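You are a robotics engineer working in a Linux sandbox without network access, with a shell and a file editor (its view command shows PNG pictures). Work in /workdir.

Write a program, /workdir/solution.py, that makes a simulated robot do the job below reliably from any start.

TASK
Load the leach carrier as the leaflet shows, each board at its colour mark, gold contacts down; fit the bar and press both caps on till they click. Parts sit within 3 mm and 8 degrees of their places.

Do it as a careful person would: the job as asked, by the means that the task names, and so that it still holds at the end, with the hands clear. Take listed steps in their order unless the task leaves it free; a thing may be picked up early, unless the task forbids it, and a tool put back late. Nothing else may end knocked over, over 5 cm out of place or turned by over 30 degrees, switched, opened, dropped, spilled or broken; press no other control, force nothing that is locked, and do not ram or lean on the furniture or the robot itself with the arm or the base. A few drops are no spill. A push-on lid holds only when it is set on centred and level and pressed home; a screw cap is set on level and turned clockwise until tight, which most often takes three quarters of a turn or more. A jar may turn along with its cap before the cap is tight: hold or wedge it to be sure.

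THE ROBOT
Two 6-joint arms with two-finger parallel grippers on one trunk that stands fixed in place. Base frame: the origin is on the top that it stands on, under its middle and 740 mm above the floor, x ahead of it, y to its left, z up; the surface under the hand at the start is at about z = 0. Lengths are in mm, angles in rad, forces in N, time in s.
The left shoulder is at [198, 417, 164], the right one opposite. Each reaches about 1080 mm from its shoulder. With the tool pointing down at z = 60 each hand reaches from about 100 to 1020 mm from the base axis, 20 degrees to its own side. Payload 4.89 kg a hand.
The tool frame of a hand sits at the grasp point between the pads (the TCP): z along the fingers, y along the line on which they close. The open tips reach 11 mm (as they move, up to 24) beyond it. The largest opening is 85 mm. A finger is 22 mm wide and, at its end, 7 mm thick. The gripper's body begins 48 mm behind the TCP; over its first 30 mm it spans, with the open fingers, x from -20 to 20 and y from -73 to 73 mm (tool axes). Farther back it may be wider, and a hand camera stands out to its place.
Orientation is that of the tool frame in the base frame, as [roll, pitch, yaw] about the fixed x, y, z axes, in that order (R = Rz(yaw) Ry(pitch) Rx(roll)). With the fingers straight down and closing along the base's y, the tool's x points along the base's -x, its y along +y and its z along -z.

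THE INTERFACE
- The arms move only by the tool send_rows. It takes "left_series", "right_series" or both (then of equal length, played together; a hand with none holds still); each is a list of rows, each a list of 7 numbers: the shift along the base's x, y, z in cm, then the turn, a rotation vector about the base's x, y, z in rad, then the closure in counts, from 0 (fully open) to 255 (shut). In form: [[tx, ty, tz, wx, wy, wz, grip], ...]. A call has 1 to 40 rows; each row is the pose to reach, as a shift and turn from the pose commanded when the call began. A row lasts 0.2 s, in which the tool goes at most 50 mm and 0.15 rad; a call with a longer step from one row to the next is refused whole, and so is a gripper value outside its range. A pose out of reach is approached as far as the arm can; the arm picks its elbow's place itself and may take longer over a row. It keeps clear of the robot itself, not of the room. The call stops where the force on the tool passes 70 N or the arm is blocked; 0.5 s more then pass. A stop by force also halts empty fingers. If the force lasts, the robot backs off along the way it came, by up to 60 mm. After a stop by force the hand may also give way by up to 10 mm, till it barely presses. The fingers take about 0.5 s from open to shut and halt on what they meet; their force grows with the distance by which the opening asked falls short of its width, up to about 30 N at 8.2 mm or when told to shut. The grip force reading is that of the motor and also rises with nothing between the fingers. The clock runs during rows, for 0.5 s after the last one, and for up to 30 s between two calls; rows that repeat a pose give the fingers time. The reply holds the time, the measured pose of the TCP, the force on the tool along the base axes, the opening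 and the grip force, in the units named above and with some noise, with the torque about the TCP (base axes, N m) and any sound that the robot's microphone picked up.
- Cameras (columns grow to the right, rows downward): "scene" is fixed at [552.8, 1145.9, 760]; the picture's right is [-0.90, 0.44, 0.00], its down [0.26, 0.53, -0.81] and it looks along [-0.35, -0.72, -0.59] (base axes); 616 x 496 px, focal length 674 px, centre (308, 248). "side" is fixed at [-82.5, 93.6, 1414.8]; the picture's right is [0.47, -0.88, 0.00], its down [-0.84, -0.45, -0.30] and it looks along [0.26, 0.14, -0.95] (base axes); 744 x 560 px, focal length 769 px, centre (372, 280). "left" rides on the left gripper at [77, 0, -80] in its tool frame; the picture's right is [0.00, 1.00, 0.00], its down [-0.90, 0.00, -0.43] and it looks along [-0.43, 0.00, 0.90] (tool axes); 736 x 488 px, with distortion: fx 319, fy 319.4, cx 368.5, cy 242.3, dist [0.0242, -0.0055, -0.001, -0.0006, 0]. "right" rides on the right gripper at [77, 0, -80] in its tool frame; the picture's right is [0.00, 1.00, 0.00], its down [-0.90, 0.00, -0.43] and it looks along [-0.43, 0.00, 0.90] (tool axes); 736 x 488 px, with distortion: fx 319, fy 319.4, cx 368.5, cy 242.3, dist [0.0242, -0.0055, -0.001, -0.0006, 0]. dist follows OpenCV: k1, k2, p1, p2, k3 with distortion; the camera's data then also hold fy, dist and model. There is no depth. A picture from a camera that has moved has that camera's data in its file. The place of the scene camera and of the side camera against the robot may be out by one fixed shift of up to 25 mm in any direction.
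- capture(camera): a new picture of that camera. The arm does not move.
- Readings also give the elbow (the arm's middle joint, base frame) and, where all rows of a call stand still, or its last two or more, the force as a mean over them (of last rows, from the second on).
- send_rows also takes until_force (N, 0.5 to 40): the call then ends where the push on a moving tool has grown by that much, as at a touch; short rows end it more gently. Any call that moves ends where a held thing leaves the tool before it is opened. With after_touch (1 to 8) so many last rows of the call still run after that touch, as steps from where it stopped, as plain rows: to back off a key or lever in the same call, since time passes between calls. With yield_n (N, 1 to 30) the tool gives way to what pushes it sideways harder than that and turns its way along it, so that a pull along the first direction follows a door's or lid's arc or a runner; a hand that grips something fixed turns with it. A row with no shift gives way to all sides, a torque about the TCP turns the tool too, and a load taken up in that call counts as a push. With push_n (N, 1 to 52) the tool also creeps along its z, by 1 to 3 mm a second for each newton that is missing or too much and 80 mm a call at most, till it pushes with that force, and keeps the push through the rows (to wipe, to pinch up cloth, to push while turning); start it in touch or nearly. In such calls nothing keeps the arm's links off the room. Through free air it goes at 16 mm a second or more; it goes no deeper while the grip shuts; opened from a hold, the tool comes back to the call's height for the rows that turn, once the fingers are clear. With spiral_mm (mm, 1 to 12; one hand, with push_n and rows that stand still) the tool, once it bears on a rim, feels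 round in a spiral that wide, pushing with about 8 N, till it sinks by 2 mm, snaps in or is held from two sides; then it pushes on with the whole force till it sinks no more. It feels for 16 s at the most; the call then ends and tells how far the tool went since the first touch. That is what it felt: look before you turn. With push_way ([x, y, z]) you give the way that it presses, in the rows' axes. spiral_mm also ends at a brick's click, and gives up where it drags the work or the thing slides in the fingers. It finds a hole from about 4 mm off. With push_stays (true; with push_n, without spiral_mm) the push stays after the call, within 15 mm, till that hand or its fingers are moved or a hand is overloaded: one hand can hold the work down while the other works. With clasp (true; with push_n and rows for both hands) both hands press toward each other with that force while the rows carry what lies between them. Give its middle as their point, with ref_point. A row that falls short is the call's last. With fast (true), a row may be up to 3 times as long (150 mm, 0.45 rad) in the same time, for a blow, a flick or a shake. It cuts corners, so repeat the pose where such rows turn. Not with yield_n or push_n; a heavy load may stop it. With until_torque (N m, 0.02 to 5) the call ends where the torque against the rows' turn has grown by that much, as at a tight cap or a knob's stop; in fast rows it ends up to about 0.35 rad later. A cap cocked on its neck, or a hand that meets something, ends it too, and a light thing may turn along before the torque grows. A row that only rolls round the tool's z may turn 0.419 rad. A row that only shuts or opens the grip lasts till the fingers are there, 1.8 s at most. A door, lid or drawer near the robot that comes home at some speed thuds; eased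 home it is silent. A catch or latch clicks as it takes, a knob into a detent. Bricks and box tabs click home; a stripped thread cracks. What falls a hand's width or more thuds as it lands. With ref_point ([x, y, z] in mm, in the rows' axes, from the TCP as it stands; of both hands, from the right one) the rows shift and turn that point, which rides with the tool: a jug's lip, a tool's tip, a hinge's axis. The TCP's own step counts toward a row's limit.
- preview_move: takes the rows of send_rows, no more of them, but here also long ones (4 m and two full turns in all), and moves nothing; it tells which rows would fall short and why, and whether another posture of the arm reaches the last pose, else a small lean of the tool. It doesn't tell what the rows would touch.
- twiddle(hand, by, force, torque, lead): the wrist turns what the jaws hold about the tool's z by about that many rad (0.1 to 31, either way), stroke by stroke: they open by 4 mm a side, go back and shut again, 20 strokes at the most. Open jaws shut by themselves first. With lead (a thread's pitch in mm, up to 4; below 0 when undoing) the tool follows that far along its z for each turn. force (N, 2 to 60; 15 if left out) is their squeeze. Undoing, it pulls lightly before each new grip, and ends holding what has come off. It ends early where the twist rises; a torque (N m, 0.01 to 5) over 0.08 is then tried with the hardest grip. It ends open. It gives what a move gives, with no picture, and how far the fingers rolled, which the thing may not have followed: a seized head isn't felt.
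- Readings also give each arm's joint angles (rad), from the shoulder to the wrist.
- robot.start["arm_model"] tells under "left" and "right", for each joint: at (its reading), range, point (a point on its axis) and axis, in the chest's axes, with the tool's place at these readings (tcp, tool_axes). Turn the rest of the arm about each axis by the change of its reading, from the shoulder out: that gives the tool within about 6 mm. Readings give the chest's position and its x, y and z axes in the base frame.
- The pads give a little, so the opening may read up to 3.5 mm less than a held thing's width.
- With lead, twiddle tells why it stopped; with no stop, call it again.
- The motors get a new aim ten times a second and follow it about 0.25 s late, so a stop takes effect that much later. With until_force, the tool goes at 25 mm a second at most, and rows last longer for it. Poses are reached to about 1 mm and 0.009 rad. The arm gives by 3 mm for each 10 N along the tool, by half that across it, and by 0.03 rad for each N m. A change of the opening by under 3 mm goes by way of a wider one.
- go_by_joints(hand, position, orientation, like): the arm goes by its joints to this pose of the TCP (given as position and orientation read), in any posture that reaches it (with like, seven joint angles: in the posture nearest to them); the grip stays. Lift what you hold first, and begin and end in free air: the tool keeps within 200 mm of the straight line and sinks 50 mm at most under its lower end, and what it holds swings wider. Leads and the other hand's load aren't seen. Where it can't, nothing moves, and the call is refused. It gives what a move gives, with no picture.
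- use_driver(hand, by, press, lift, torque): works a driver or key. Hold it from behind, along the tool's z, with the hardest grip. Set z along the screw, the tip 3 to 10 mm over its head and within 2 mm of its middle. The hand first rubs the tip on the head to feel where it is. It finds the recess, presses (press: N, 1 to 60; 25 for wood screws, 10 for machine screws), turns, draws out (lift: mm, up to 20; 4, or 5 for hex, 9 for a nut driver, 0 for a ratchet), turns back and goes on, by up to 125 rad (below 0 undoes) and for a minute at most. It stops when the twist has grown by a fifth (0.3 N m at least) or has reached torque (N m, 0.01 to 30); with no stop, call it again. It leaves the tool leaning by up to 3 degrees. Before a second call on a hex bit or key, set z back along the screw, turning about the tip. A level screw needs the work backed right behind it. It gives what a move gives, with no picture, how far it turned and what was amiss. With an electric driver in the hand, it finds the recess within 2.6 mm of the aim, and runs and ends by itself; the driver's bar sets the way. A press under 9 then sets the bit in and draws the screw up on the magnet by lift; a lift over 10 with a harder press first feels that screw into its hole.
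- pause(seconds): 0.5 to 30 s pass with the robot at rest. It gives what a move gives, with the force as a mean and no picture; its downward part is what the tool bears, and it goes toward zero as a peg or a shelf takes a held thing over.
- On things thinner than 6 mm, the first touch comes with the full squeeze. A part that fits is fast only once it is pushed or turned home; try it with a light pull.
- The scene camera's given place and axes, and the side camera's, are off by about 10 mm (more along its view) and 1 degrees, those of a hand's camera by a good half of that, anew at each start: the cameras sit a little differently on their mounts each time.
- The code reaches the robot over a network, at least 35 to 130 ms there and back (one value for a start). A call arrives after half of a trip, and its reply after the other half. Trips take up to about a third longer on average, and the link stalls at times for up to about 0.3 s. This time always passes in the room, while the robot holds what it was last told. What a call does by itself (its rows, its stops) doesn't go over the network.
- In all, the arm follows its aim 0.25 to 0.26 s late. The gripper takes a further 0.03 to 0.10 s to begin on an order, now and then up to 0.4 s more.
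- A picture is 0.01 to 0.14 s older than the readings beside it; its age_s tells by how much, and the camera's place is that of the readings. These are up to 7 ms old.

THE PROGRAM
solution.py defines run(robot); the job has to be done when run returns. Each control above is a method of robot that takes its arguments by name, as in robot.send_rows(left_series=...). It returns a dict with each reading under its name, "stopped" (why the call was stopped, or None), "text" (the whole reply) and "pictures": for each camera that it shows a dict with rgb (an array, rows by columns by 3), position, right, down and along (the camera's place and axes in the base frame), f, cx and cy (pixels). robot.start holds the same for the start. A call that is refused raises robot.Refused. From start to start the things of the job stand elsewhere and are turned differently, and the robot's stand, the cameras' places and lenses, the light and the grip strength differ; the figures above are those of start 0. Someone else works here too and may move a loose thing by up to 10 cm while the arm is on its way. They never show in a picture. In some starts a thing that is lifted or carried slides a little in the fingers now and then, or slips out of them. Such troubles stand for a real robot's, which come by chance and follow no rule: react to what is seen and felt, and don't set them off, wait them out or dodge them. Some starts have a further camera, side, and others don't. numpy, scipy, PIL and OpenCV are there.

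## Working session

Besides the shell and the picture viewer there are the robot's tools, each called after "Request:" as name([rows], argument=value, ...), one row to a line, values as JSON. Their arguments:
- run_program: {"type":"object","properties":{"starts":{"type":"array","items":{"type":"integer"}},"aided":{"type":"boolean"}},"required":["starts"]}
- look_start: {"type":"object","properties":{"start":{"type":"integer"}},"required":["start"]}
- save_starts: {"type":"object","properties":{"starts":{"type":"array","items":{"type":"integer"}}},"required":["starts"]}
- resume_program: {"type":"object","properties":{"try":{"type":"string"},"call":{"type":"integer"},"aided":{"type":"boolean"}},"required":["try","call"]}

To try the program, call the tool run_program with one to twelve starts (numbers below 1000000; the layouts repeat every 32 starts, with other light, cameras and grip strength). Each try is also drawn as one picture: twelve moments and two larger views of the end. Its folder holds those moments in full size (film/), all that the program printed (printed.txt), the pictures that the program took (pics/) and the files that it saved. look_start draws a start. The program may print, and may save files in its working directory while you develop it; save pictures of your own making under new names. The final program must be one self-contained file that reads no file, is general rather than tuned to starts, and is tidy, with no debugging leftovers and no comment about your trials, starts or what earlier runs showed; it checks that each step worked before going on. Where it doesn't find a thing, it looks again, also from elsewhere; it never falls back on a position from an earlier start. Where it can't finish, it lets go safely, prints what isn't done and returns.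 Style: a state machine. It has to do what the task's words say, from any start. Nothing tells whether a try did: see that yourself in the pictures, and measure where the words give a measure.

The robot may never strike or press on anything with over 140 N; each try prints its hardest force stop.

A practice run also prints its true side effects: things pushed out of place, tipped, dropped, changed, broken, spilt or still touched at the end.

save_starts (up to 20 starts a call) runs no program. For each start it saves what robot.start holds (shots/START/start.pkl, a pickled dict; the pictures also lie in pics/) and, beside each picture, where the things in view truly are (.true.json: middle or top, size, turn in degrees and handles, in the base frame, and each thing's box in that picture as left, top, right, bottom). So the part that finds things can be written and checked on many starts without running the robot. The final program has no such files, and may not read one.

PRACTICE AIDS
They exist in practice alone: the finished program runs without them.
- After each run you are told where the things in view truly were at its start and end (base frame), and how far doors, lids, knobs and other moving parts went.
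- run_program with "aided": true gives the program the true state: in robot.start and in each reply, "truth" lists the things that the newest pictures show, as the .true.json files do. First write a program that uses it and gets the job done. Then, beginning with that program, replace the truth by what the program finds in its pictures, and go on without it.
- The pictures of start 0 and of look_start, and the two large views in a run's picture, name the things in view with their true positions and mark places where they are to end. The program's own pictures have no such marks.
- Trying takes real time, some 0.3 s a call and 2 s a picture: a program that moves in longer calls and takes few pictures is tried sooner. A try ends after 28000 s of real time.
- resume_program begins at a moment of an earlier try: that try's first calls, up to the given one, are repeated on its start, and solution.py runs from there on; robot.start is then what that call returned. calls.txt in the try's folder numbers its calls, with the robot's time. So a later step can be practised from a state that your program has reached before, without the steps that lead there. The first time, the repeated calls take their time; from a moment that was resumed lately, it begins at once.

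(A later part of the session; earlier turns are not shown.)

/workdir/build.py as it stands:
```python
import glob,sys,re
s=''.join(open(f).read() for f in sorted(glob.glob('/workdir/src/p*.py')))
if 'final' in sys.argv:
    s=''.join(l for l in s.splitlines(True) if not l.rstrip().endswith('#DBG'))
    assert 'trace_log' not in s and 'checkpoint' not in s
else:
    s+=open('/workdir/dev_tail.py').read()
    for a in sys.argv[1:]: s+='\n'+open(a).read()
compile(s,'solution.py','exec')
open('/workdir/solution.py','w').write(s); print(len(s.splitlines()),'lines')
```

```bash
cd /workdir && python3 build.py && cat src/p6_job.py
```

```text
2211 lines


# ---------------------------------------------------------------------------------------------
# The state machine

class State(Enum):
    SURVEY = auto()
    CALIBRATE = auto()
    READ_MARKS = auto()
    READ_RACKS = auto()
    CHOOSE_BOARD = auto()
    PICK_BOARD = auto()
    INSERT_BOARD = auto()
    CHECK_BOARD = auto()
    RESEAT_BOARD = auto()
    FIND_STRAY = auto()
    PINCH_STRAY = auto()
    RIGHT_STRAY = auto()
    DRAG_STRAY = auto()
    LIFT_STRAY = auto()
    HAND_OVER = auto()
    PICK_BAR = auto()
    FIT_BAR = auto()
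    CHECK_BAR = auto()
    PICK_CAP = auto()
    FIT_CAP = auto()
    PRESS_CAP = auto()
    WITHDRAW = auto()
    GIVE_UP = auto()
    END = auto()


CARRYING = (State.INSERT_BOARD, State.HAND_OVER, State.FIT_BAR, State.FIT_CAP)
MOST_VISITS = 12


class Job:
    """What is known of the bench, and one method for each state, which gives the next state.

    Every board is either in a filled berth or among the strays; one in the fingers is a stray too.
    """

    def __init__(self, robot):
        self.hands = [Hand(robot, "left"), Hand(robot, "right")]
        self.hand = self.hands[0]
        self.carrier = new_carrier(np.eye(4))
        self.racks, self.strays = [], []
        self.bare_posts = [-POST_X, POST_X]
        self.visits = Counter()     # states entered since the last part was put in its place
        self.tried = []             # tool poses at which a stray board has been tried since then
        self.transfer = self.stray = self.post = self.lean = None
        self.held = None        # the pose of the held part in the tool's frame
        self.height = None      # how far the board just let go stands above its seat
        self.evidence = 0.0     # how clearly the marks show that the carrier's x points to its red end
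        self.ground = None      # the bench round a stray board, seen from above

    @property
    def trays(self):
        return [self.carrier, *self.racks]

    @property
    def holder(self):
        return next((hand for hand in self.hands if hand.holding), None)

    def boards(self, colour):
        return [berth for rack in self.racks for berth in rack.berths if berth.filled and berth.colour == colour]

    def gaps(self, colour):
        return [berth for berth in self.carrier.berths if not berth.filled and berth.colour == colour]

    def undone(self):
        steps = [f"{len(self.gaps(colour))} {colour} board(s)" for colour in LOADING_ORDER if self.gaps(colour)]
        return steps + ["the bar"] * (not self.carrier.bar_fitted) + ["a cap"] * len(self.bare_posts)

    def note_progress(self):
        self.visits.clear()
        self.tried.clear()

    # Choosing hands and poses

    def use(self, hand):
        """Puts this hand to work and the other out of its way."""
        for other in self.hands:
            if other is not hand:
                other.park()
        self.hand = hand
        return hand

    def easiest(self, tools, hands=None, cost=lambda tool: 0.0):
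        """The easiest of these tool poses that a hand can reach; that hand is put to work."""
        options = [(hand.effort(tool) + cost(tool) + 1.5 * (hand is not self.hand), hand, tool)
                   for hand in hands or self.hands for tool in tools if hand.strain(tool) < TOO_STRAINED]
        for _, hand, tool in sorted(options, key=lambda option: option[0])[:12]:
            if self.use(hand).route(tool):
                return tool
        raise Trouble("no hand reaches a part")

    def approach_stray(self, tools, gap):
        """Brings a hand above the best of these tool poses at the stray board, and gives that pose."""
        def cost(tool):
            tips = apply(tool, FINGERTIPS)
            repeats = sum(distance(tips, other) < 10 for other in self.tried)
            return distance(tips, self.stray.centre) / 10 + 20 * (1 - self.clear_share(apply(tool, FINGER_PRINTS))) + 6 * repeats
        tool = self.easiest(tools, cost=cost)
        self.tried.append(apply(tool, FINGERTIPS))
        self.hand.travel(raised(tool, HOVER), gap)
        return tool

    def plan(self, source, targets, grasps):
        """The easiest transfer that a hand can really make; that hand is put to work."""
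        rankings = [rank_transfers(hand, source, targets, grasps) for hand in self.hands]
        for ranking in sorted(filter(None, rankings), key=lambda r: r[0][0] + 1.5 * (r[0][1].hand is not self.hand)):
            hand, verdicts = self.use(ranking[0][1].hand), {}
            for cost, transfer in ranking:
                for place in (transfer.source, transfer.target):
                    key = place, transfer.grasp.tobytes()
                    if key not in verdicts and len(verdicts) < 30:
                        verdicts[key] = bool(hand.route(raised(place.frame @ transfer.grasp, -2.0)))
                    if not verdicts.get(key):
                        break
                else:
                    trace_log("PLAN", transfer.hand.name, transfer.source.colour, np.round(transfer.source.frame[:2, 3]), "->", transfer.target.x, transfer.target.y, "cost", round(cost, 1), "grasp", np.round(transfer.grasp[:3, 3]), np.round(transfer.grasp[0, 2], 2))  #DBG
                    return transfer
        raise Trouble(f"no hand can bring a {source.colour} board to the carrier")

    # Looking about

    def views(self, poses, hands=None, most=4):
        """Pictures from the easiest of these tool poses, by the hand at work first."""
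        for hand in hands or sorted(self.hands, key=lambda h: h is not self.hand):
            costs = [hand.effort(tool) + 0.15 * k for k, tool in enumerate(poses)]
            for k in np.argsort(costs)[:most]:
                if costs[k] < TOO_STRAINED and self.use(hand).try_travel(poses[k], FULL_GAP):
                    yield hand.look()

    def overviews(self):
        """Pictures of the whole bench, each from another place."""
        yield from self.views([PARK["left"]], self.hands[:1])
        for spot, yaw in (((330, 300, 0), -1.0), ((330, -60, 0), 0.8), ((300, 120, 0), 0.0)):
            yield from itertools.islice(self.views([viewpoint(spot, yaw + turn, 520, 0.2) for turn in (0, 0.5, -0.5)]), 1)

    def views_over(self, point, height, yaw=0.0):
        """Pictures from straight above a point, facing along yaw or against it if that is easy."""
        turns = np.radians([0, 180, 25, -25, 155, -155, 55, -55, 125, -125, 90, -90])
        return self.views([viewpoint(point, yaw + turn, height, 0.1) for turn in turns], most=3)

    def views_around(self, point, yaw):
        """One picture from above a point and one from either side of the line that runs along yaw."""
        views = list(itertools.islice(self.views_over(point, 230, yaw), 1))
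        for side in (1, -1):
            poses = [viewpoint(point, yaw + side * np.pi / 2 + turn, 215, 0.42) for turn in (0, 0.4, -0.4, 0.8, -0.8)]
            views += itertools.islice(self.views(poses), 1)
        return views

    def relocate(self, tray):
        """Looks for a tray round its last place, and tells whether it was found."""
        others = [other for other in self.trays if other is not tray]
        for view in self.views_over(tray.centre, 290 if tray.is_carrier else 230, heading(tray.frame) + np.pi / 2):
            if tray.is_carrier:
                rough = spot_carrier(view, tray, tray.centre, 120)
                frame = None if rough is None else fit_carrier(view, tray, rough, 8.0)
            else:
                frame = spot_boards(view, tray, tray.centre, 120, others)
            if frame is not None:
                tray.frame = frame
                return True
        return False

    def sight_carrier(self, view):
        """Brings the carrier's frame up to date, and tells whether this view was enough for that."""
        frame = fit_carrier(view, self.carrier, self.carrier.frame)
        if frame is not None:
            self.carrier.frame = frame
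        elif not self.relocate(self.carrier):
            raise Trouble("the carrier is lost from sight")
        return frame is not None

    # States: finding the carrier and the boards

    def survey(self):
        for view in self.overviews():
            frame = spot_carrier(view, self.carrier, BENCH_MIDDLE, 230)
            if frame is not None:
                self.carrier.frame = frame
                return State.CALIBRATE
        raise Trouble("the carrier is nowhere to be seen")

    def calibrate(self):
        carrier, self.evidence = self.carrier, 0.0
        for hand in sorted(self.hands, key=lambda h: h is not self.hand):
            views = []
            for quarter, (aside, height, lean) in enumerate(2 * [(100, 300, 0.15), (0, 175, 0.6)]):
                yaw = heading(carrier.frame) + quarter * np.pi / 2
                poses = [viewpoint(apply(carrier.frame @ pose(yaw=quarter * np.pi / 2), (0, share * aside, TRAY_TOP)),
                                   yaw + turn, height + more, lean + leaning)
                         for share in (1, 0)
                         for more, leaning in ((0, 0), (20, 0.25), (50, -0.3)) for turn in (0, 0.3, -0.3)]
                views += itertools.islice(self.views(poses, [hand]), 1)
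            result = calibrate(views, carrier)
            if result is None:
                raise Trouble(f"the {hand.name} camera could not be calibrated")
            hand.mount, carrier.frame = result
            hand.gains = hand.gains * white_balance(views, carrier)
            self.evidence += sum(mark_evidence(view, carrier) for view in views)
        return State.READ_MARKS

    def read_marks(self):
        """Tells the carrier's red end from its green one, by the marks on one of its long sides."""
        carrier = self.carrier
        for side in (1, -1):
            poses = [viewpoint(apply(carrier.frame, (0.0, side * TRAY_HALF_WIDTH, 9.0)),
                               heading(carrier.frame) - side * np.pi / 2 + turn, height, lean)
                     for turn in (0, 0.5, -0.5, 0.9, -0.9, 1.2, -1.2) for height, lean in ((200, 0.6), (260, 0.75))]
            views = self.views(poses, most=3)
            while abs(self.evidence) < 0.5 and (view := next(views, None)):
                if self.sight_carrier(view):
                    self.evidence += mark_evidence(view, carrier)
        trace_log("marks", self.evidence)  #DBG
        if abs(self.evidence) < 0.5:
            raise Trouble("the carrier's colour marks cannot be read")
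        if self.evidence < 0:
            carrier.frame = carrier.frame @ HALF_TURN
        return State.READ_RACKS

    def read_racks(self):
        self.racks = []
        for overview in self.overviews():
            for middle in spot_racks(overview, self.carrier):
                if not any(rack.covers(middle, 20.0) for rack in self.racks):
                    self.add_rack(middle)
            if all(len(self.boards(colour)) >= len(self.gaps(colour)) for colour in LOADING_ORDER):
                return State.CHOOSE_BOARD
        raise Trouble("not all boards were found")

    def add_rack(self, middle):
        rack = next(filter(None, (identify_rack(view, middle) for view in self.views_over(middle, 190))), None)
        if rack is None:
            return
        poses = [viewpoint(rack.centre + (0, 0, BOARD_TOP), heading(rack.frame) + turn, 200, lean)
                 for lean in (0.55, 0.7) for turn in (0, np.pi, 0.4, -0.4, np.pi + 0.4, np.pi - 0.4)]
        for view in self.views(poses):
            berths = read_rack(view, rack)
            if berths:
                rack.berths = berths
                trace_log("RACK", np.round(rack.centre, 1), round(np.degrees(heading(rack.frame)), 1), [(b.colour[0], b.chips, b.filled) for b in rack.berths])  #DBG
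                self.racks.append(rack)
                return

    # States: loading the boards

    def choose_board(self):
        colour = next((colour for colour in LOADING_ORDER if self.gaps(colour)), None)
        if colour is None:
            return State.PICK_BAR
        self.stray = next((stray for stray in self.strays if stray.colour == colour), None)
        if self.stray:
            return State.FIND_STRAY
        # The board that is farthest from the right arm has the fewest berths to choose from.
        source = max(self.boards(colour), key=lambda berth: distance(berth.frame[:3, 3], ARM_BASE["right"]))
        self.transfer = self.plan(source, self.gaps(colour), board_grasps(source.length))
        return State.PICK_BOARD

    def vacate(self, berth):
        """Counts a berth's board among the strays from now on."""
        berth.filled = False
        self.strays.append(Stray(berth.colour, berth.frame))
        return self.strays[-1]

    def fill(self, berth, stray):
        berth.filled = True
        self.strays.remove(stray)

    def pinch_faces(self, board, grasp, gap):
        """Takes the board that stands at this frame by its faces."""
        depth = -apply(grasp, FINGERTIPS)[2]
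        self.hand.pinch(board @ grasp, gap, -(depth + 5.0) * board[:3, 2], FACE_PINCH, (1.5, 0.7, 2.0))
        along, _, height = apply(inverse(self.hand.tool @ inverse(grasp)), board[:3, 3])
        self.held = inverse(grasp) @ pose(along, 0.0, height)

    def pick_board(self):
        hand, source, grasp = self.hand, self.transfer.source, self.transfer.grasp
        hand.travel(raised(source.frame @ grasp, HOVER), LOOKING_GAP)
        view = hand.look()
        board = standing_board(view, source)
        if board is None or not rack_matches(view, source.tray):
            before = source.frame
            self.relocate(source.tray)
            if distance(before[:3, 3], source.frame[:3, 3]) > 3.0 or self.visits[State.PICK_BOARD] == 1:
                return State.CHOOSE_BOARD
            if board is None:
                self.vacate(source)
                return State.CHOOSE_BOARD
            self.use(hand).travel(view.tool, LOOKING_GAP)
        self.pinch_faces(board, grasp, PICK_GAP)
        self.stray = self.vacate(source)
        hand.rise()
        return State.INSERT_BOARD

    def backdrops(self):
        """Tool poses from which the held board's end stands out against a plain strip of the carrier."""
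        carrier, target = self.carrier, self.transfer.target
        taken = [berth.x for berth in carrier.berths if berth.filled]
        strips = [*(carrier.slot_xs[1:] - CARRIER_PITCH / 2), -120.0, 120.0]
        for x in sorted(strips, key=lambda x: abs(x - target.x) + 300 * any(abs(x - t) < 15 for t in taken)):
            board = shifted(target.frame, (x - target.x) * carrier.frame[:3, 0] + (0, 0, HOVER))
            eye = apply(inverse(board), self.hand.camera_at(board @ inverse(self.held)).eye)
            yield board @ pose(y=0.4 * eye[1]) @ inverse(self.held)

    def insert_board(self):
        hand, target, shifts = self.use(self.holder), self.transfer.target, []
        for tool in itertools.islice((tool for tool in self.backdrops() if hand.try_travel(tool)), 4):
< truncated lines 313-413 >
...dge_grasps(lying, self.stray.length, self.trays)
                if min(hand.effort(tool) for hand in self.hands) < EASY]

    def pinch_stray(self):
        """Takes a board that still stands, more or less."""
        stray = self.stray
        gap, grasps = stray_grasps(stray, self.trays)
        self.transfer = self.plan(stray, self.gaps(stray.colour), grasps)
        hand, grasp = self.hand, self.transfer.grasp
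        hand.travel(stray.frame @ pose(z=HOVER) @ grasp, LOOKING_GAP)
        board = standing_board(hand.look(), stray)
        self.pinch_faces(stray.frame if board is None else board, grasp, gap)
        hand.rise()
        return State.INSERT_BOARD

    def right_stray(self):
        """Borrows the board on which the stray leans, pushes the stray upright with it and puts it back."""
        stray, prop = self.stray, prop_of(self.stray, self.trays)
        along, across, _ = apply(inverse(prop.frame), stray.centre)
        along = np.clip(along, 12 - prop.length / 2, prop.length / 2 - 12)
        tools = [prop.frame @ pose(along + offset, yaw=yaw) @ tool_pose(0.0, 0.0, tip_reach(0.0) - PROP_DEPTH)
                 for offset in (0.0, 30.0, -30.0) for yaw in (0.0, np.pi) if abs(along + offset) < prop.length / 2 - 11]
        tool = self.easiest([tool for tool in tools if not prop.tray.is_carrier or clears_posts(tool, prop.tray)],
                            cost=lambda tool: distance(tool[:3, 3], stray.centre) / 10)
        hand, grasp = self.hand, inverse(prop.frame) @ tool
        hand.travel(raised(tool, HOVER), LOOKING_GAP)
        board = standing_board(hand.look(), prop)
        self.pinch_faces(prop.frame if board is None else board, grasp, 14.0)
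        self.stray = self.vacate(prop)
        gripped = hand.tool
        clear = raised(gripped, TRAY_TOP + 2.0 - SLOT_FLOOR)
        hand.move(clear)
        hand.feel(np.sign(across) * (prop.tray.pitch - 2.0) * prop.frame[:3, 1] + (0, 0, 14.0), 3.0)
        hand.move(raised(clear, 14.0))
        hand.settle(clear, apply(self.held, (0, 0, -BOARD_HEIGHT)), (0.4, 0.9, 0.9))
        hand.feel_down(gripped[2, 3] + 1.0, 2.0)
        hand.set_gap(RELEASE_GAP)
        height = hand.touch(gripped, BOARD_TOP)
        if height is not None and abs(height) < (0.9 if prop.tray.is_carrier else 4.0):
            self.fill(prop, self.stray)
        hand.rise()
        return State.CHOOSE_BOARD

    def clear_share(self, points):
        """The share of these points that lies on a tray, on the stray board or on the bare bench."""
        own = np.abs(apply(inverse(self.stray.frame), points)[:, 0]) < self.stray.length / 2 + 5
        own &= np.linalg.norm(np.cross(points - self.stray.centre, self.stray.frame[:3, 0]), axis=1) < 22
        return np.mean(own | (ground_level(points, self.trays) > 0) | (self.ground.pick(self.ground.bareness(), points) > 0))

    def drag_stray(self):
        """Draws a fallen board to where it lies flat and free, with the fingertips pressed on it."""
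        stray, trays = self.stray, self.trays
        lying = lying_frame(stray, trays)
        shifts = drags(lying, stray.length, trays, self.edge_grasps, self.clear_share) if lying is not None else []
        shifts = shifts[:3] + slides(stray)
        shift = shifts[(self.visits[State.DRAG_STRAY] - 1) // 2 % len(shifts)]
        tool, hand = self.approach_stray(pressing_tools(stray, trays), 0.0), self.hand
        trace_log("DRAG", np.round(shift))  #DBG
        if not hand.feel_down(tool[2, 3] - 12.0, 3.0, 3.0):
            raise Trouble("the fingertips missed a fallen board")
        hand.wipe(shift, 4.0)
        stray.frame = shifted(stray.frame, shift)
        hand.rise()
        return State.FIND_STRAY

    def lift_stray(self):
        """Takes a board that lies flat by its long edges."""
        stray = self.stray
        lying = lying_frame(stray, self.trays)
        tool, hand = self.approach_stray(self.edge_grasps(lying), EDGE_GAP), self.hand
        if not hand.feel_down(tool[2, 3] + 10.0, 3.0, 4.0):
            hand.settle(raised(tool, 8.0), FINGERTIPS, (1.5, 1.0, 2.0))
            hand.feel_down(tool[2, 3] - 3.0, 2.0, 1.0)
        if hand.tool[2, 3] > tool[2, 3] + 1.5:
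            raise Trouble("the fingers met something beside a fallen board")
        hand.grasp(BOARD_HEIGHT - 1.4, BOARD_HEIGHT + 2.0, BOARD_HEIGHT - 2.7)
        flat = inverse(hand.tool) @ raised(lying, 1.0)
        flat[1, 3] = 0.0
        self.held = flat
        hand.rise()
        view = hand.look()
        side = contacts_side(view, view.tool @ flat, stray.length)
        self.held = flat @ pose(roll=side * np.pi / 2) @ pose(z=BOARD_HEIGHT / 2)
        return State.HAND_OVER

    def hand_over(self):
        """Passes a board that is held by its edges to the other hand, which takes it by its faces."""
        giver, colour = self.use(self.holder), self.stray.colour
        taker = next(hand for hand in self.hands if hand is not giver)
        grip = inverse(self.held)
        side = apply(grip, FINGERTIPS)[0]
        grasps = [(cost, grasp) for cost, grasp in board_grasps(self.stray.length)
                  if cost < 1 and (side - grasp[0, 3]) * np.sign(side) > HANDS_APART]
        retreat = pose(z=-HOVER)
        options = [(giver.effort(frame @ grip) + giver.effort(frame @ grip @ retreat) + cost, transfer)
                   for frame in handover_frames(giver, self.held)
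                   for cost, transfer in rank_transfers(taker, Stray(colour, frame), self.gaps(colour), grasps)[:2]]
        for _, transfer in sorted(options, key=lambda option: option[0])[:12]:
            board, grasp = transfer.source.frame, transfer.grasp
            if (giver.try_travel(board @ grip)
                    and taker.can_pass([board @ pose(z=HOVER) @ grasp, board @ grasp], unwind=True)):
                break
        else:
            raise Trouble("the hands cannot meet")
        trace_log("HANDOVER", giver.name, np.round(board[:3, 3]), np.round(grasp[:3, 3]), round(_, 1))  #DBG
        board, self.transfer, self.hand = giver.tool @ self.held, transfer, taker
        taker.travel(board @ pose(z=HOVER) @ grasp, LOOKING_GAP)
        taker.look()  #DBG
        try:
            self.pinch_faces(board, grasp, 24.0)
        except Trouble:
            taker.move(board @ pose(z=HOVER) @ grasp)
            raise
        taker.picked_at = giver.picked_at
        giver.set_gap(EDGE_GAP + 4)
        giver.move(giver.tool @ retreat, slack=2 * HOVER)
        return State.INSERT_BOARD

    # States: the bar

    def bar_seats(self):
        return [self.carrier.frame @ pose(z=POST_SHOULDER, yaw=yaw) @ BAR_GRASP for yaw in (0.0, np.pi)]

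    def pick_bar(self):
        bar = next((f for f in (spot_bar(view, self.trays) for view in self.overviews()) if f is not None), None)
        if bar is None:
            self.relocate(self.carrier)
            return State.CHECK_BAR
        hands = [hand for hand in self.hands if min(map(hand.strain, self.bar_seats())) < TOO_STRAINED / 2]
        tool = self.easiest([bar @ BAR_GRASP, bar @ HALF_TURN @ BAR_GRASP], hands)
        hand, bar = self.hand, tool @ inverse(BAR_GRASP)
        hand.travel(bar @ pose(-40.0, 0.0, 70.0) @ BAR_GRASP, FULL_GAP)
        bar = fit_bar(hand.look(), bar)
        if bar is None:
            raise Trouble("the bar is not where it was")
        hand.pinch(bar @ BAR_GRASP, BAR_GAP, (0.0, 0.0, -24.0), (HANDLE_WIDTH - 4, HANDLE_WIDTH + 2), (0.6, 1.0, 2.0))
        along, _, height = apply(inverse(hand.tool @ inverse(BAR_GRASP)), bar[:3, 3])
        self.held = inverse(BAR_GRASP) @ pose(along, 0.0, height)
        hand.rise(SAFE_HEIGHT + 20)
        return State.FIT_BAR

    def lower_over_pins(self, seat):
        """Lowers the held part to its seat, feeling round in ever wider ovals while it stays on top of a pin."""
        hand, entry = self.hand, PIN_TOP + 10.0 - (seat @ self.held)[2, 3]
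        hand.move(raised(seat, entry + 12.0))
        hand.settle(raised(seat, entry), self.held[:3, 3], (0.4, 0.4, 1.5))
        hand.feel_down(seat[2, 3] - 2.0, 5.0, 1.5)
        for length, width in ((1.2, 1.2), (2.2, 2.2), (3.3, 1.0), (3.3, 3.3), (4.5, 1.5), (6.0, 1.5), (7.5, 1.5)):
            trace_log("LOWERED", length, np.round(hand.tool[:3, 3] - seat[:3, 3], 2), hand.heard_snap)  #DBG
            if hand.tool[2, 3] > seat[2, 3] + 7.5:
                hand.circle_round(seat[:3, 3], length, width, 4.0)
                hand.feel_down(seat[2, 3] - 2.0, 3.0, 1.5)
            else:  #DBG
                break  #DBG
        if hand.tool[2, 3] > seat[2, 3] + 7.5:
            raise Trouble("a part does not go over its pin")

    def fit_bar(self):
        hand = self.use(self.holder)
        bar = self.easiest(self.bar_seats(), [hand]) @ inverse(BAR_GRASP)
        hand.travel(bar @ pose(-45.0, 0.0, 55.0) @ inverse(self.held))
        if not self.sight_carrier(hand.look()):
            return State.FIT_BAR
        seat = turned_like(self.carrier.frame @ pose(z=POST_SHOULDER), bar) @ inverse(self.held)
        hand.move(raised(seat, 55.0))
        self.lower_over_pins(seat)
        if not carrier_in_place(hand.look(), self.carrier, 7.0) and self.visits[State.FIT_BAR] < 4:
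            raise Trouble("the carrier has moved")
        hand.set_gap(BAR_GAP)
        return State.CHECK_BAR

    def check_bar(self):
        tool = self.easiest(self.bar_seats())
        if distance(self.hand.tool[:3, 3], tool[:3, 3]) > 12:
            self.hand.travel(raised(tool, HOVER))
        height = self.hand.touch(tool, POST_SHOULDER + HANDLE_TOP)
        self.hand.rise(SAFE_HEIGHT + 20)
        if height is None or abs(height) > 2.0:
            raise Trouble("the bar is not on its posts")
        self.carrier.bar_fitted = True
        self.note_progress()
        return State.PICK_CAP

    # States: the caps

    def cap_seat(self, post):
        return apply(self.carrier.frame, (post, 0.0, POST_SHOULDER + BAR_THICKNESS))

    def cap_seats(self, post, lean):
        return cap_grasps(self.cap_seat(post), lean, heading(self.carrier.frame))

    def pick_cap(self):
        if not self.bare_posts:
            return State.WITHDRAW
        for view in self.overviews():
            places = spot_caps(view, self.trays)[:len(self.bare_posts)]
            if places:
                break
        else:
            raise Trouble("no cap is to be seen")
        place = max(places, key=lambda p: distance(p, ARM_BASE["right"]))
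        top = TopView(view, 0.0, CAP_AREA, 3.0)
        crowded = top.valid & ~top.bareness() & ~top.near(place, 20)
        for lean in CAP_LEANS:
            strains = {(hand, post): min(map(hand.strain, self.cap_seats(post, lean))) for hand in self.hands for post in self.bare_posts}
            hands = [hand for hand in self.hands if min(strains[hand, post] for post in self.bare_posts) < TOO_STRAINED / 2]
            try:
                tool = self.easiest(cap_grasps(place, lean), hands,
                                    lambda tool: 20 * top.pick(crowded, apply(tool, GRIPPER_OUTLINE)).mean())
                break
            except Trouble:
                if lean == CAP_LEANS[-1]:
                    raise
        hand, self.lean = self.hand, lean
        self.post = min(self.bare_posts, key=lambda post: strains[hand, post])
        hand.travel(raised(tool, 70.0), 60.0)
        exact = fit_cap(hand.look(), place)
        if exact is None:
            raise Trouble("a cap is not where it was")
        hand.pinch(shifted(tool, exact - place), CAP_GAP, (0.0, 0.0, -18.0),
                   (2 * CAP_RADIUS - 4, 2 * CAP_RADIUS + 2), (0.6, 1.0, 2.0))
        self.held = pose(*apply(inverse(hand.tool), exact) * (1, 0, 1))
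        hand.rise(SAFE_HEIGHT + 20)
        return State.FIT_CAP

    def fit_cap(self):
        hand = self.use(self.holder)
        tool = self.easiest(self.cap_seats(self.post, self.lean), [hand])
        hand.travel(raised(tool, 50.0))
        if not self.sight_carrier(hand.look()):
            return State.FIT_CAP
        seat = shifted(tool, self.cap_seat(self.post) - apply(tool, self.held[:3, 3]))
        hand.heard_snap = False
        self.lower_over_pins(seat)
        if not hand.heard_snap:
            hand.feel_down(seat[2, 3] - 10.0, 20.0, 1.0)
        trace_log("CAP", np.round(hand.tool[:3, 3] - seat[:3, 3], 2), hand.heard_snap)  #DBG
        hand.set_gap(CAP_GAP)
        return State.PRESS_CAP

    def press_cap(self):
        """Feels for the cap's top, and presses on it unless the cap has clicked already."""
        hand, seat = self.hand, self.cap_seat(self.post)
        height = hand.touch(shifted(hand.tool, (seat - hand.tool[:3, 3]) * (1, 1, 0)), seat[2] + CAP_HEIGHT)
        if height is not None and height > -2.5 and not hand.heard_snap:
            hand.feel_down(hand.tool[2, 3] - 16.0, 35.0, 1.0)
        hand.rise(SAFE_HEIGHT + 20)
        if height is None or not hand.heard_snap:
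            raise Trouble("a cap has not clicked")
        self.bare_posts.remove(self.post)
        self.note_progress()
        return State.PICK_CAP

    # States: ending, and what follows trouble

    def withdraw(self):
        for hand in self.hands:
            hand.park()
        return State.END

    def give_up(self):
        """Sets down what is still held where it was picked up."""
        hand = self.holder
        if hand:
            self.use(hand).try_travel(raised(hand.picked_at, HOVER))
            hand.feel_down(hand.picked_at[2, 3] - 10.0, 3.0, 3.0)
            hand.set_gap(hand.gap + 6.0)
            hand.rise(SAFE_HEIGHT + 20)
        return State.WITHDRAW

    def recover(self, state, trouble):
        """The state to go on with after trouble in this one."""
        if state in (State.GIVE_UP, State.WITHDRAW):
            return State.END
        if isinstance(trouble, Dropped) and self.stray in self.strays:
            self.stray.frame = trouble.tool @ self.held
        if self.holder and state in CARRYING:
            return state
        if self.holder:
            self.holder.set_gap(self.holder.gap + 4.0)
        if state in (State.SURVEY, State.CALIBRATE, State.READ_MARKS):
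            return State.SURVEY
        if state is State.READ_RACKS:
            return State.READ_RACKS
        return State.PICK_CAP if self.carrier.bar_fitted else State.CHOOSE_BOARD


def run(robot):
    job, state = Job(robot), State.SURVEY
    job, state = resume(robot, job, state)  #DBG
    while state is not State.END:
        checkpoint(job, state)  #DBG
        job.visits[state] += 1
        if job.visits[state] > MOST_VISITS:
            state = State.GIVE_UP
        try:
            state = getattr(job, state.name.lower())()
        except (Trouble, robot.Refused) as trouble:
            print(f"{state.name}: {trouble}")
            trace_log("TROUBLE", state.name, repr(trouble))  #DBG
            state = job.recover(state, trouble)
    print("Not done: " + ", ".join(job.undone()) if job.undone() else "The carrier is loaded and closed.")
```

```bash
cd /workdir && cat src/p4_hand.py src/p5_grasps.py
```

```text
# ---------------------------------------------------------------------------------------------
# The hands

SAFE_HEIGHT = 115.0
PARK = {"left": tool_pose(150, 180, 640, -0.8), "right": tool_pose(350, -470, 380, 0.0)}
OPEN_GROUND = {"left": (410.0, 340.0), "right": (370.0, -60.0)}
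EASY = 3.0
TOO_STRAINED = 12.0
ROWS_PER_CALL = 22


class Dropped(Trouble):
    """A held thing left the fingers, the tool being at this pose."""

    def __init__(self, tool):
        super().__init__("a part slipped out of the fingers")
        self.tool = tool


def viewpoint(target, yaw, height, lean):
    """The tool pose whose camera, facing along yaw, looks at the target from this height."""
    tool = tool_pose(0, 0, 0, yaw, CAMERA_LEAN - lean)
    back = height * np.tan(lean)
    eye = np.asarray(target, float) + (-back * np.cos(yaw), -back * np.sin(yaw), height)
    return shifted(tool, eye - (tool @ CAMERA_ON_TOOL)[:3, 3])


def leaflet_overlap(tool):
    """How far the gripper or its camera reaches into the room where the leaflet leans."""
    hull = apply(tool, [(x, y, z) for x, ys, z in ((-20, 75, -48), (20, 75, -48), (100, 25, -65)) for y in (-ys, ys)])
    return max(0.0, np.max(hull[:, 0] - 0.5 * hull[:, 2]) - 480.0)


class Hand:
    """One arm. Every move is reckoned from the measured pose, so that servo errors don't add up."""

    def __init__(self, robot, name):
        self.robot, self.name = robot, name
        self.handedness = 1 if name == "left" else -1
        self.lens = robot.start["pictures"][name]
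        self.mount, self.gains = None, 1.0
        self.grip = 0
        self.holding = self.heard_snap = False
        self.picked_at = self.least_gap = None
        self._note(robot.start)

    def _note(self, reply):
        roll, pitch, yaw = reply[self.name + "_orientation"]
        self.tool = pose(*reply[self.name + "_position"], yaw, pitch, roll)
        self.gap = reply[self.name + "_finger_gap"]
        self.push = reply[self.name + "_force"][2]
        self.joints = reply[self.name + "_joint angles"]

    @property
    def parked(self):
        return np.linalg.norm(self.tool[:3, 3] - PARK[self.name][:3, 3]) < 15

    def camera_at(self, tool, gap=None):
        return Camera(self.lens, tool, self.gap if gap is None else gap, self.mount)

    def look(self):
        return View(self.robot.capture(camera=self.name)["pictures"][self.name], self.gap, self.mount, self.gains)

    # Judging poses

    def _wrist(self, tool):
        """The wrist's distance from the arm's axis, its height, and the yaw that leaves it unwound."""
        wrist = apply(tool, (0, 0, -WRIST_LENGTH))
        dx, dy = wrist[:2] - ARM_BASE[self.name]
        radius = max(np.hypot(dx, dy), WRIST_OFFSET + 1)
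        return radius, wrist[2], np.arctan2(dy, dx) + self.handedness * np.arcsin(WRIST_OFFSET / radius)

    def strain(self, tool):
        """Zero for an easy pose, more as it nears the limits of the arm or the robot's own body."""
        radius, height, neutral = self._wrist(tool)
        stretch = np.hypot(np.sqrt(radius ** 2 - WRIST_OFFSET ** 2) - 100, height - SHOULDER_HEIGHT)
        winding = abs(wrap(heading(tool) - neutral))
        strain = max(0, 250 - radius) / 6 + max(0, stretch - 780) / 5 + max(0, winding - 2.7) * 40 + 0.1 * winding
        points = apply(tool, [(0, 0, 0), (0, 0, -WRIST_LENGTH), (90, 0, -80)])
        for spot, room in ((ARM_BASE["left"], 170), (ARM_BASE["right"], 170), (MAST, 130)):
            fingers, wrist, camera = (max(0, room - distance(point, spot)) for point in points)
            strain += (max(fingers, wrist) + camera) / 15
        return strain

    def effort(self, tool):
        return self.strain(tool) + leaflet_overlap(tool) / 3

    def _rows(self, poses):
        rows, last = [], np.zeros(3)
        for target in poses:
            turn = turn_between(self.tool, target)
            other_way = turn - 2 * np.pi * unit(turn)
            last = other_way if np.linalg.norm(other_way - last) < np.linalg.norm(turn - last) else turn
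            rows.append([*map(float, (target[:3, 3] - self.tool[:3, 3]) / 10), *map(float, last), self.grip])
        return {self.name + "_series": rows}

    def _path(self, stops, step, turn_step, unwind):
        """Poses along straight lines through the stops. With unwind, turns respect the wrist's range."""
        path, start = [], self.tool
        by_joints = self.handedness * (self.joints[6] - self.joints[0])
        start_yaw = by_joints + wrap(heading(start) - by_joints)
        for end in stops:
            anchor = self._wrist(end)[2] if unwind else start_yaw
            end_yaw = anchor + wrap(heading(end) - anchor)
            upright = pose(yaw=-start_yaw) @ start
            lean = turn_between(upright, pose(yaw=-end_yaw) @ end)
            shift = end[:3, 3] - start[:3, 3]
            count = int(max(np.linalg.norm(shift) / step,
                            (abs(end_yaw - start_yaw) + np.linalg.norm(lean)) / turn_step)) + 1
            for share in np.arange(1, count + 1) / count:
                between = pose(yaw=start_yaw + share * (end_yaw - start_yaw)) @ twist([*share * lean, 0, 0, 0]) @ upright
                between[:3, 3] = start[:3, 3] + share * shift
                path.append(between)
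            start, start_yaw = end, end_yaw
        return path

    def can_pass(self, stops, unwind=False):
        try:
            reply = self.robot.preview_move(**self._rows(self._path(stops, 150.0, 0.7, unwind)))
        except self.robot.Refused:
            return False
        return "fall short" not in reply["text"]

    def route(self, target):
        """Stops that lead to the target above everything on the bench, or None."""
        rise, fall = ([raised(p, SAFE_HEIGHT - p[2, 3])] if p[2, 3] < SAFE_HEIGHT - 25 else [] for p in (self.tool, target))
        height = max(self.tool[2, 3], target[2, 3], 200.0)
        for detour in ([], [tool_pose(*OPEN_GROUND[self.name], height, -0.4 * self.handedness)]):
            if self.can_pass([*rise, *detour, *fall, target], unwind=True):
                return [*rise, *detour, *fall, target]
        return None

    # Moving

    def _send(self, poses, **options):
        reply = self.robot.send_rows(**self._rows(poses), **options)
        self._note(reply)
        self.heard_snap |= any(line.startswith("heard") and ("snap" in line or "click" in line)
                               for line in reply["text"].splitlines())
        lost = "left the" in (reply["stopped"] or "")
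        if self.holding and (lost or self.gap < self.least_gap):
            self.holding = False
            raise Dropped(self.tool)
        if lost:
            return self._send(poses, **options)
        if reply["stopped"] and not options:
            raise Trouble(f"the {self.name} arm was stopped: {reply['stopped']}")
        return reply

    def move(self, *stops, unwind=False, slack=10.0):
        path = self._path(stops, 42.0, 0.13, unwind) + 3 * [stops[-1]]
        while path:
            count = len(path) if len(path) <= ROWS_PER_CALL + 3 else ROWS_PER_CALL
            self._send(path[:count])
            path = path[count:]
        if np.linalg.norm(self.tool[:3, 3] - stops[-1][:3, 3]) > slack:
            raise Trouble(f"the {self.name} arm fell short")

    def rise(self, height=SAFE_HEIGHT):
        if self.tool[2, 3] < height - 12:
            self.move(raised(self.tool, height - self.tool[2, 3]), slack=25.0)

    def try_travel(self, target, gap=None):
        """Goes to the target if there is a way, an empty hand taking this opening as it goes."""
        self.rise()
        stops = self.route(target)
        if stops:
            if gap is not None and not self.holding:
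                self.aim_gap(gap)
            self.move(*stops, unwind=True)
        return bool(stops)

    def park(self):
        """Goes out of the other arm's way, by its joints if no straight way is left."""
        park = PARK[self.name]
        if not self.parked and not self.try_travel(park):
            self.rise(SAFE_HEIGHT + 80)
            self._note(self.robot.go_by_joints(hand=self.name, position=park[:3, 3].tolist(),
                                               orientation=Rotation.from_matrix(park[:3, :3]).as_euler("xyz").tolist()))

    def travel(self, target, gap=None):
        if not self.try_travel(target, gap):
            raise Trouble(f"the {self.name} arm finds no way")

    def settle(self, target, point, room):
        """Brings a point that rides with the tool to where the target pose has it, to within room
        along the fingers' width, across them and in height; or until the tool rests on something."""
        level = pose(yaw=heading(target))[:3, :3]
        for attempt in range(10):
            miss = apply(target, point) - apply(self.tool, point)
            turn = np.linalg.norm(turn_between(self.tool, target))
            if np.all(np.abs(miss @ level) < np.multiply(room, 1 + 0.1 * attempt)) and turn < 0.009 or self.push > 6.0:
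                break
            self.move(target if turn > 0.006 else shifted(self.tool, miss))
        trace_log("settled", attempt, np.round((apply(self.tool, point) - apply(target, point)) @ level, 2), np.round(turn_between(self.tool, target) @ level * 1000, 1))  #DBG

    def feel(self, shift, force, step=2.0):
        """Shifts the tool until the force has grown by that much, and tells whether it has."""
        path = self._path([shifted(self.tool, shift)], max(step, np.linalg.norm(shift) / 35), 1.0, False)
        return bool(self._send(path, until_force=force)["stopped"])

    def feel_down(self, z, force, step=2.0):
        """Lowers the TCP to this level or to a touch, and tells whether it touched."""
        return self.feel((0.0, 0.0, z - self.tool[2, 3]), force, step)

    def wipe(self, shift, force):
        """Shifts the tool while it keeps pressing on what it touches."""
        self._send([self.tool] * 3 + self._path([shifted(self.tool, shift)], 3.0, 1.0, False), push_n=force)

    def circle_round(self, middle, length, width, force):
        """Presses lightly while the tool goes once round a level oval, longer along the fingers' width."""
        level = pose(*middle[:2], self.tool[2, 3], heading(self.tool))
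        spots = apply(level, circle(8 + 2 * round(length)) * (length, width, 0.0))
        self._send([shifted(self.tool, spot - self.tool[:3, 3]) for spot in (*spots, spots[0])], push_n=force, push_way=[0, 0, -1])

    def aim_gap(self, gap):
        """Sets the opening that the fingers take during the next move."""
        self.grip = int(round(255 * (1 - gap / FULL_GAP)))
        self.holding = False

    def set_gap(self, gap):
        self.aim_gap(gap)
        self._send([self.tool] * 3)

    def grasp(self, least, most, aim=0.0):
        """Shuts the fingers, and opens them again unless what they hold is of the expected thickness."""
        gap = self.gap
        self.set_gap(aim)
        if not least < self.gap < most:
            self.set_gap(gap)
            raise Trouble("the fingers missed a part")
        self.holding, self.picked_at, self.least_gap = True, self.tool, least - 0.1

    def pinch(self, target, gap, approach, thickness, room=(1.0, 0.7, 2.0)):
        """Comes to the target over the last stretch given by approach, feeling its way, and grasps there."""
        self.aim_gap(gap)
        self.settle(shifted(target, -np.asarray(approach)), FINGERTIPS, room)
        way = unit(np.asarray(approach))
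        if self.feel(way * (way @ (target[:3, 3] - self.tool[:3, 3])), 6.0):
            raise Trouble("the fingers met something on their way to a part")
        self.grasp(*thickness)

    def touch(self, tool, level):
        """Shuts the fingers above this pose and lowers them onto what should lie at this level.
        Gives how much higher it was met, or None if nothing was."""
        touching = raised(tool, level - lowest_tip(tool))
        above = raised(touching, 13.0)
        for _ in range(3):
            self.move(raised(self.tool, max(0.0, level + 13.0 - lowest_tip(self.tool))), above)
            if self.grip < 255:
                self.set_gap(0.0)
            self.settle(above, FINGERTIPS, (3.0, 1.5, 3.0))
            met = self.feel_down(touching[2, 3] - 4.0, 3.0, 1.5)
            aside = apply(inverse(touching) @ self.tool, FINGERTIPS)[1]
            trace_log("HEIGHT", met, round(lowest_tip(self.tool) - level, 2), round(aside, 1))  #DBG
            if abs(aside) < 2.8:
                break
            above = above @ pose(y=-aside / 2)
        return lowest_tip(self.tool) - level if met else None


# ---------------------------------------------------------------------------------------------
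# Choosing grasps

GRIP_DEPTH = 16.0
PICK_GAP = 6.5
RELEASE_GAP = 5.7
LOOKING_GAP = 30.0
EDGE_GAP = 40.0
EDGE_LEAN = 0.5
BAR_GAP = 28.0
CAP_GAP = 34.0
CAP_LEANS = (0.0, 0.3, -0.3, 0.55)
PROP_DEPTH = 3.5
HOVER = 60.0
HANDS_APART = 36.0
FACE_PINCH = (0.8, 4.5)
HANDOVER_SPOTS = ((330.0, 20.0, 135.0), (290.0, 120.0, 135.0), (370.0, -60.0, 135.0))
BAR_GRASP = tool_pose(0.0, 0.0, HANDLE_TOP - 18.0 + tip_reach(HANDLE_WIDTH))
FINGER_PRINTS = lattice([-11, 0, 11], [-36, -25, 25, 36], [20])
GRIPPER_OUTLINE = np.r_[lattice([-12, 0, 12], [-45, -35, -25, 25, 35, 45], [0]), lattice([60, 80, 100], [-25, 0, 25], [0])]


@dataclass
class Transfer:
    """One board's way to a berth. grasp is the tool's pose in the board's frame."""
    hand: Hand
    source: Berth | Stray
    target: Berth
    grasp: np.ndarray


def board_grasps(length, depth=GRIP_DEPTH):
    """Tool poses that pinch a board's faces from its top edge, in its frame, each with a cost."""
    offsets = (0.0, 20.0) if length < 100 else (0.0, 33.0, 48.0, -12.0)
    return [(abs(offset) / 50 + 6 * abs(tilt),
             pose(yaw=yaw) @ tool_pose(-offset, 0.0, -depth, 0.0, tilt) @ pose(z=-tip_reach(0.0)))
            for yaw, offset, tilt in itertools.product((0.0, np.pi), offsets, (0.0, 0.2, -0.2, 0.35, -0.35))]


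def stray_grasps(stray, trays):
    """An opening, and the grasps by the faces for which a stray board has room at that opening."""
    for depth, gap in ((GRIP_DEPTH, 14.0), (GRIP_DEPTH, PICK_GAP), (10.0, 14.0), (9.0, 8.0), (6.0, 8.0)):
        grasps = [(cost, grasp) for cost, grasp in board_grasps(stray.length, depth)
                  if stray.frame[2, 2] > 0.7 and fingers_fit(stray.frame @ grasp, gap, trays)]
        if grasps:
            break
    return gap, grasps


def clears_posts(tool, carrier):
    fingers = apply(inverse(carrier.frame) @ tool, [(0, 0, 10), (0, 0, -10)])
    return np.all((np.abs(fingers[:, 0]) < 90) | (np.abs(fingers[:, 1]) > 27))


def rank_transfers(hand, source, targets, grasps):
    """The hand's ways to bring this board to one of these berths, the easiest first, with their costs."""
    ranked = []
    for cost, grasp in grasps:
        effort = hand.effort(source.frame @ grasp)
        for target in targets:
            efforts = effort, hand.effort(target.frame @ grasp)
            if max(efforts) < TOO_STRAINED and clears_posts(target.frame @ grasp, target.tray):
                ranked.append((cost + sum(efforts), Transfer(hand, source, target, grasp)))
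    return sorted(ranked, key=lambda entry: entry[0])


def berth_under(stray, trays):
    """The free berth of its own colour in which a stray board stands, or None."""
    for berth in (b for tray in trays for b in tray.berths if not b.filled and b.colour == stray.colour):
        local = inverse(berth.frame) @ stray.frame
        if np.all(np.abs(local[:3, 3]) < (7.0, 4.2, 6.5)) and local[2, 2] > 0.96 and abs(local[1, 0]) < 0.06:
            return berth
    return None


def prop_of(stray, trays):
    """The berth of the board against whose face a stray board leans, or None."""
    props = []
    for berth in (b for tray in trays for b in tray.berths if b.filled):
        local = inverse(berth.frame) @ stray.frame
        along, across, height = np.abs(local[0, 3]), np.abs(local[1, 3]), local[2, 3]
        if along < 45 and across < 8 and -12.5 < height < 1 and local[2, 2] < 0.87 and abs(local[1, 0]) < 0.15:
            props.append((along, berth))
    return min(props, key=lambda entry: entry[0])[1] if props else None


def lying_frame(stray, trays):
    """The level frame under the middle of a stray board that lies flat, x along the board; or None."""
    x, y, z = stray.centre
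    level = BOARD_TOP if z > BOARD_TOP - 4 else float(ground_level(stray.centre, trays))
    if abs(stray.frame[2, 2]) > 0.33 or abs(stray.frame[2, 0]) > 0.1 or z > level + 7:
        return None
    return pose(x, y, level, np.arctan2(stray.frame[1, 0], stray.frame[0, 0]))


def edge_grasps(lying, length, trays):
    """Tool poses that have room to pinch a lying board's long edges, the camera over its longer part.
    The tool leans, as only the corners of the fingertips catch so thin an edge."""
    offsets = (length / 2 - 16,) if length < 100 else (10.0, 30.0, length / 2 - 16)
    tools = [lying @ pose(yaw=yaw) @ tool_pose(offset, 0.0, 11 * np.sin(EDGE_LEAN), 0.0, EDGE_LEAN) @ pose(z=-tip_reach(EDGE_GAP))
             for offset in offsets for yaw in (0.0, np.pi)]
    return [tool for tool in tools if fingers_fit(tool, EDGE_GAP, trays)]


def drags(lying, length, trays, grasps, clear):
    """Shifts that draw a lying board to where its edges can be pinched, the best first. grasps gives the
    tool poses for that, and clear tells which share of some points is known to be free of other things."""
    outline = lattice(np.linspace(4 - length / 2, length / 2 - 4, 40), np.linspace(-9, 9, 7), [1.0])
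    options = []
    for way, reach in itertools.product(circle(4), (15.0, 25.0, 35.0, 45.0, 60.0, 80.0, 100.0)):
        steps = [lying @ pose(*share * reach * way) for share in np.linspace(0.2, 1, 9)]
        supported = ground_level(apply(steps[-1], 4 * way), trays) == ground_level(lying[:3, 3], trays)
        if supported and not any(obstructed(apply(step, outline), trays) for step in steps):
            for tool in grasps(steps[-1]):
                room = clear(np.r_[apply(steps[-1], outline[::7]), apply(tool, FINGER_PRINTS)])
                options.append((reach + 250 * (1 - room), steps[-1][:3, 3] - lying[:3, 3]))
    return [shift for _, shift in sorted(options, key=lambda entry: entry[0])]


def slides(stray):
    """Shifts that may bring a board that is propped up to lie flat: down its slope, or along its length."""
    along, normal = stray.frame[:3, 0] * (1, 1, 0), stray.frame[:3, 1] * np.sign(stray.frame[2, 1])
    return [25.0 * unit(normal * (1, 1, 0)), 40.0 * along, -40.0 * along]


def pressing_tools(stray, trays):
    """Tool poses with room to put the shut fingertips on a fallen board's upper face."""
    yaw = np.arctan2(stray.frame[1, 0], stray.frame[0, 0])
    spots = apply(stray.frame, lattice(stray.length * np.array([0, 0.2, -0.2]), [0.0], [-15.0, -10.0, -20.0, -5.0, -25.0]))
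    tools = [tool_pose(*spot + FINGERTIPS, yaw + turn) for spot in spots for turn in (0.0, np.pi)]
    return [tool for tool in tools if fingers_fit(raised(tool, 3.0), 0.0, trays)] or tools[:2]


def handover_frames(giver, held):
    """Frames for a board that is held by its edges, tipped so that its top edge faces the other hand."""
    for spot, yaw, turn, roll in itertools.product(HANDOVER_SPOTS, (0.0, np.pi), (0.0, 0.5, -0.5), (1, -1)):
        frame = pose(*spot, yaw + turn, roll=roll * np.pi / 4)
        pointing = (frame @ inverse(held))[:3, 2]
        if pointing[2] < 0 and pointing[1] * giver.handedness < 0:
            yield frame


def cap_grasps(foot, lean, yaw=0.0):
    """Tool poses that lean this much and hold an upright cap with its foot at this point."""
    tips = foot + (0, 0, 3.0 + 11.0 * abs(np.sin(lean)))
    return [tool_pose(*tips, yaw + k * np.pi / 6, lean) @ pose(z=-tip_reach(2 * CAP_RADIUS)) for k in range(12)]
```

```bash
cd /workdir && sed -n 308,416p src/p6_job.py; cat sm.py
```

```text
    def insert_board(self):
        hand, target, shifts = self.use(self.holder), self.transfer.target, []
        for tool in itertools.islice((tool for tool in self.backdrops() if hand.try_travel(tool)), 4):
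            view = hand.look()
            if not self.sight_carrier(view):
                return State.INSERT_BOARD
            shift = held_board_shift(view, view.tool @ self.held, target.length)
            trace_log("end shift", shift and round(shift, 1))  #DBG
            if shift is not None:
                if abs(shift) < 3.5 or any(abs(shift - other) < 1.5 for other in shifts):
                    self.held = self.held @ pose(shift)
                    break
                shifts.append(shift)
        seat, foot = target.frame @ inverse(self.held), apply(self.held, (0, 0, -BOARD_HEIGHT))
        entry = (TRAY_TOP + 1.5 if target.colour == "yellow" else STOP_TOP + 2.0) - SLOT_FLOOR
        hand.travel(raised(seat, HOVER))
        for height, step, room in ((18.0, 4.0, (1.0, 1.0, 2.5)), (entry, 2.0, (0.3, 0.9, 0.9))):
            if hand.feel_down(seat[2, 3] + height + 1.0, 3.0, step):
                break
            hand.settle(raised(seat, height), foot, room)
        if hand.tool[2, 3] > seat[2, 3] + 18.0:
            raise Trouble("something is in the way of a board")
        if not carrier_in_place(hand.look(), self.carrier, 2.5) and self.visits[State.INSERT_BOARD] < 4:
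            raise Trouble("the carrier has moved")
        hand.set_gap(RELEASE_GAP)
        self.stray.frame = target.frame
        return State.CHECK_BOARD

    def board_height(self, along):
        """How far the board's top edge stands above its seat, felt that far along from the grasp."""
        target = self.transfer.target
        height = self.hand.touch(target.frame @ pose(along) @ self.transfer.grasp, BOARD_TOP)
        if height is None or not -2.5 < height < 10.5:
            raise Trouble("a board is not in its slot")
        return height

    def check_board(self):
        self.height = self.board_height(0.0)
        if self.height > 0.9:
            return State.RESEAT_BOARD if self.visits[State.RESEAT_BOARD] < 3 else State.FIND_STRAY
        self.fill(self.transfer.target, self.stray)
        self.note_progress()
        self.hand.rise()
        return State.CHOOSE_BOARD

    def reseat_board(self):
        """Draws a board that rests on a stop toward its lower end."""
        hand, target, grasp = self.hand, self.transfer.target, self.transfer.grasp
        along = -np.sign(grasp[0, 3] or 1.0) * min(30.0, 0.25 * target.length)
        slope = (self.board_height(along) - self.height) / along
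        hand.move(raised(hand.tool, 10.0))
        tool = target.frame @ grasp
        tool = raised(tool, BOARD_TOP + self.height - 8.5 - apply(tool, FINGERTIPS)[2])
        hand.pinch(tool, 12.0, (0.0, 0.0, -18.0), FACE_PINCH)
        hand.feel(-np.sign(slope) * 9.0 * target.frame[:3, 0] + (0, 0, 0.5), 2.5, 0.7)
        hand.set_gap(RELEASE_GAP)
        return State.CHECK_BOARD

    # States: a board that has fallen

    def find_stray(self):
        stray = self.stray
        yaw = np.arctan2(stray.frame[1, 0], stray.frame[0, 0])
        places = [stray.centre, self.transfer.source.frame[:3, 3], self.transfer.target.frame[:3, 3],
                  *stray.centre + 130.0 * circle(5)]
        searched = []
        for place in (np.array([x, y, TRAY_TOP]) for x, y, _ in places):
            if all(distance(place, other) > 60 for other in searched):
                searched.append(place)
                views = self.views_around(place, yaw)
                frame = find_stray(views, stray.colour, self.trays, place, 110.0)
                if frame is not None:
                    break
        else:
            self.relocate(self.carrier)
            raise Trouble(f"a {stray.colour} board is nowhere to be seen")
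        stray.frame = turned_like(frame, stray.frame)
        if distance(stray.centre, place) > 60:
            return State.FIND_STRAY
        self.ground = TopView(views[0], 0.0, around(place, 220), 3.0)
        return self.next_for_stray()

    def next_for_stray(self):
        """The state that suits the way in which the stray board stands or lies."""
        stray, trays = self.stray, self.trays
        berth = berth_under(stray, trays)
        if berth and not berth.tray.is_carrier:
            self.fill(berth, stray)
            return State.CHOOSE_BOARD
        if berth and self.visits[State.RESEAT_BOARD] < 3 and self.visits[State.CHECK_BOARD] < 5:
            self.transfer = self.plan(berth, [berth], board_grasps(berth.length))
            self.hand.travel(raised(berth.frame @ self.transfer.grasp, HOVER), 0.0)
            return State.CHECK_BOARD
        if prop_of(stray, trays):
            return State.RIGHT_STRAY
        if stray_grasps(stray, trays)[1]:
            return State.PINCH_STRAY
        lying = lying_frame(stray, trays)
        patient = self.visits[State.LIFT_STRAY] < 2 + self.visits[State.DRAG_STRAY]
        return State.LIFT_STRAY if lying is not None and patient and self.edge_grasps(lying) else State.DRAG_STRAY

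    def edge_grasps(self, lying):
        """The edge grasps on the stray board, if it lay at this frame, that are easy for some hand."""
        return [tool for tool in edge_grasps(lying, self.stray.length, self.trays)
                if min(hand.effort(tool) for hand in self.hands) < EASY]

    def pinch_stray(self):
        """Takes a board that still stands, more or less."""
import sys,glob,re
for d in sorted(glob.glob(f"runs/{int(sys.argv[1]):03d}_start*"),key=lambda d:int(d.split('start')[1])):
    try: L=open(d+'/log.txt').read().splitlines()
    except: continue
    hs=[float(l.split()[3]) for l in L if 'HEIGHT True' in l]
    st=[l.split()[2] for l in L if l.split()[1:2]==['==']]
    odd={s:st.count(s) for s in set(st) if 'STRAY' in s or s in('RESEAT_BOARD','HAND_OVER','GIVE_UP')}
    print(d.split('/')[1],'pick',st.count('PICK_BOARD'),'ins',st.count('INSERT_BOARD'),'bar',st.count('PICK_BAR'),st.count('FIT_BAR'),'cap',st.count('FIT_CAP'),odd,'none',sum('end shift None' in l for l in L),[(l.split()[0],' '.join(l.split()[2:])[:60]) for l in L if 'TROUBLE' in l][:6])
```

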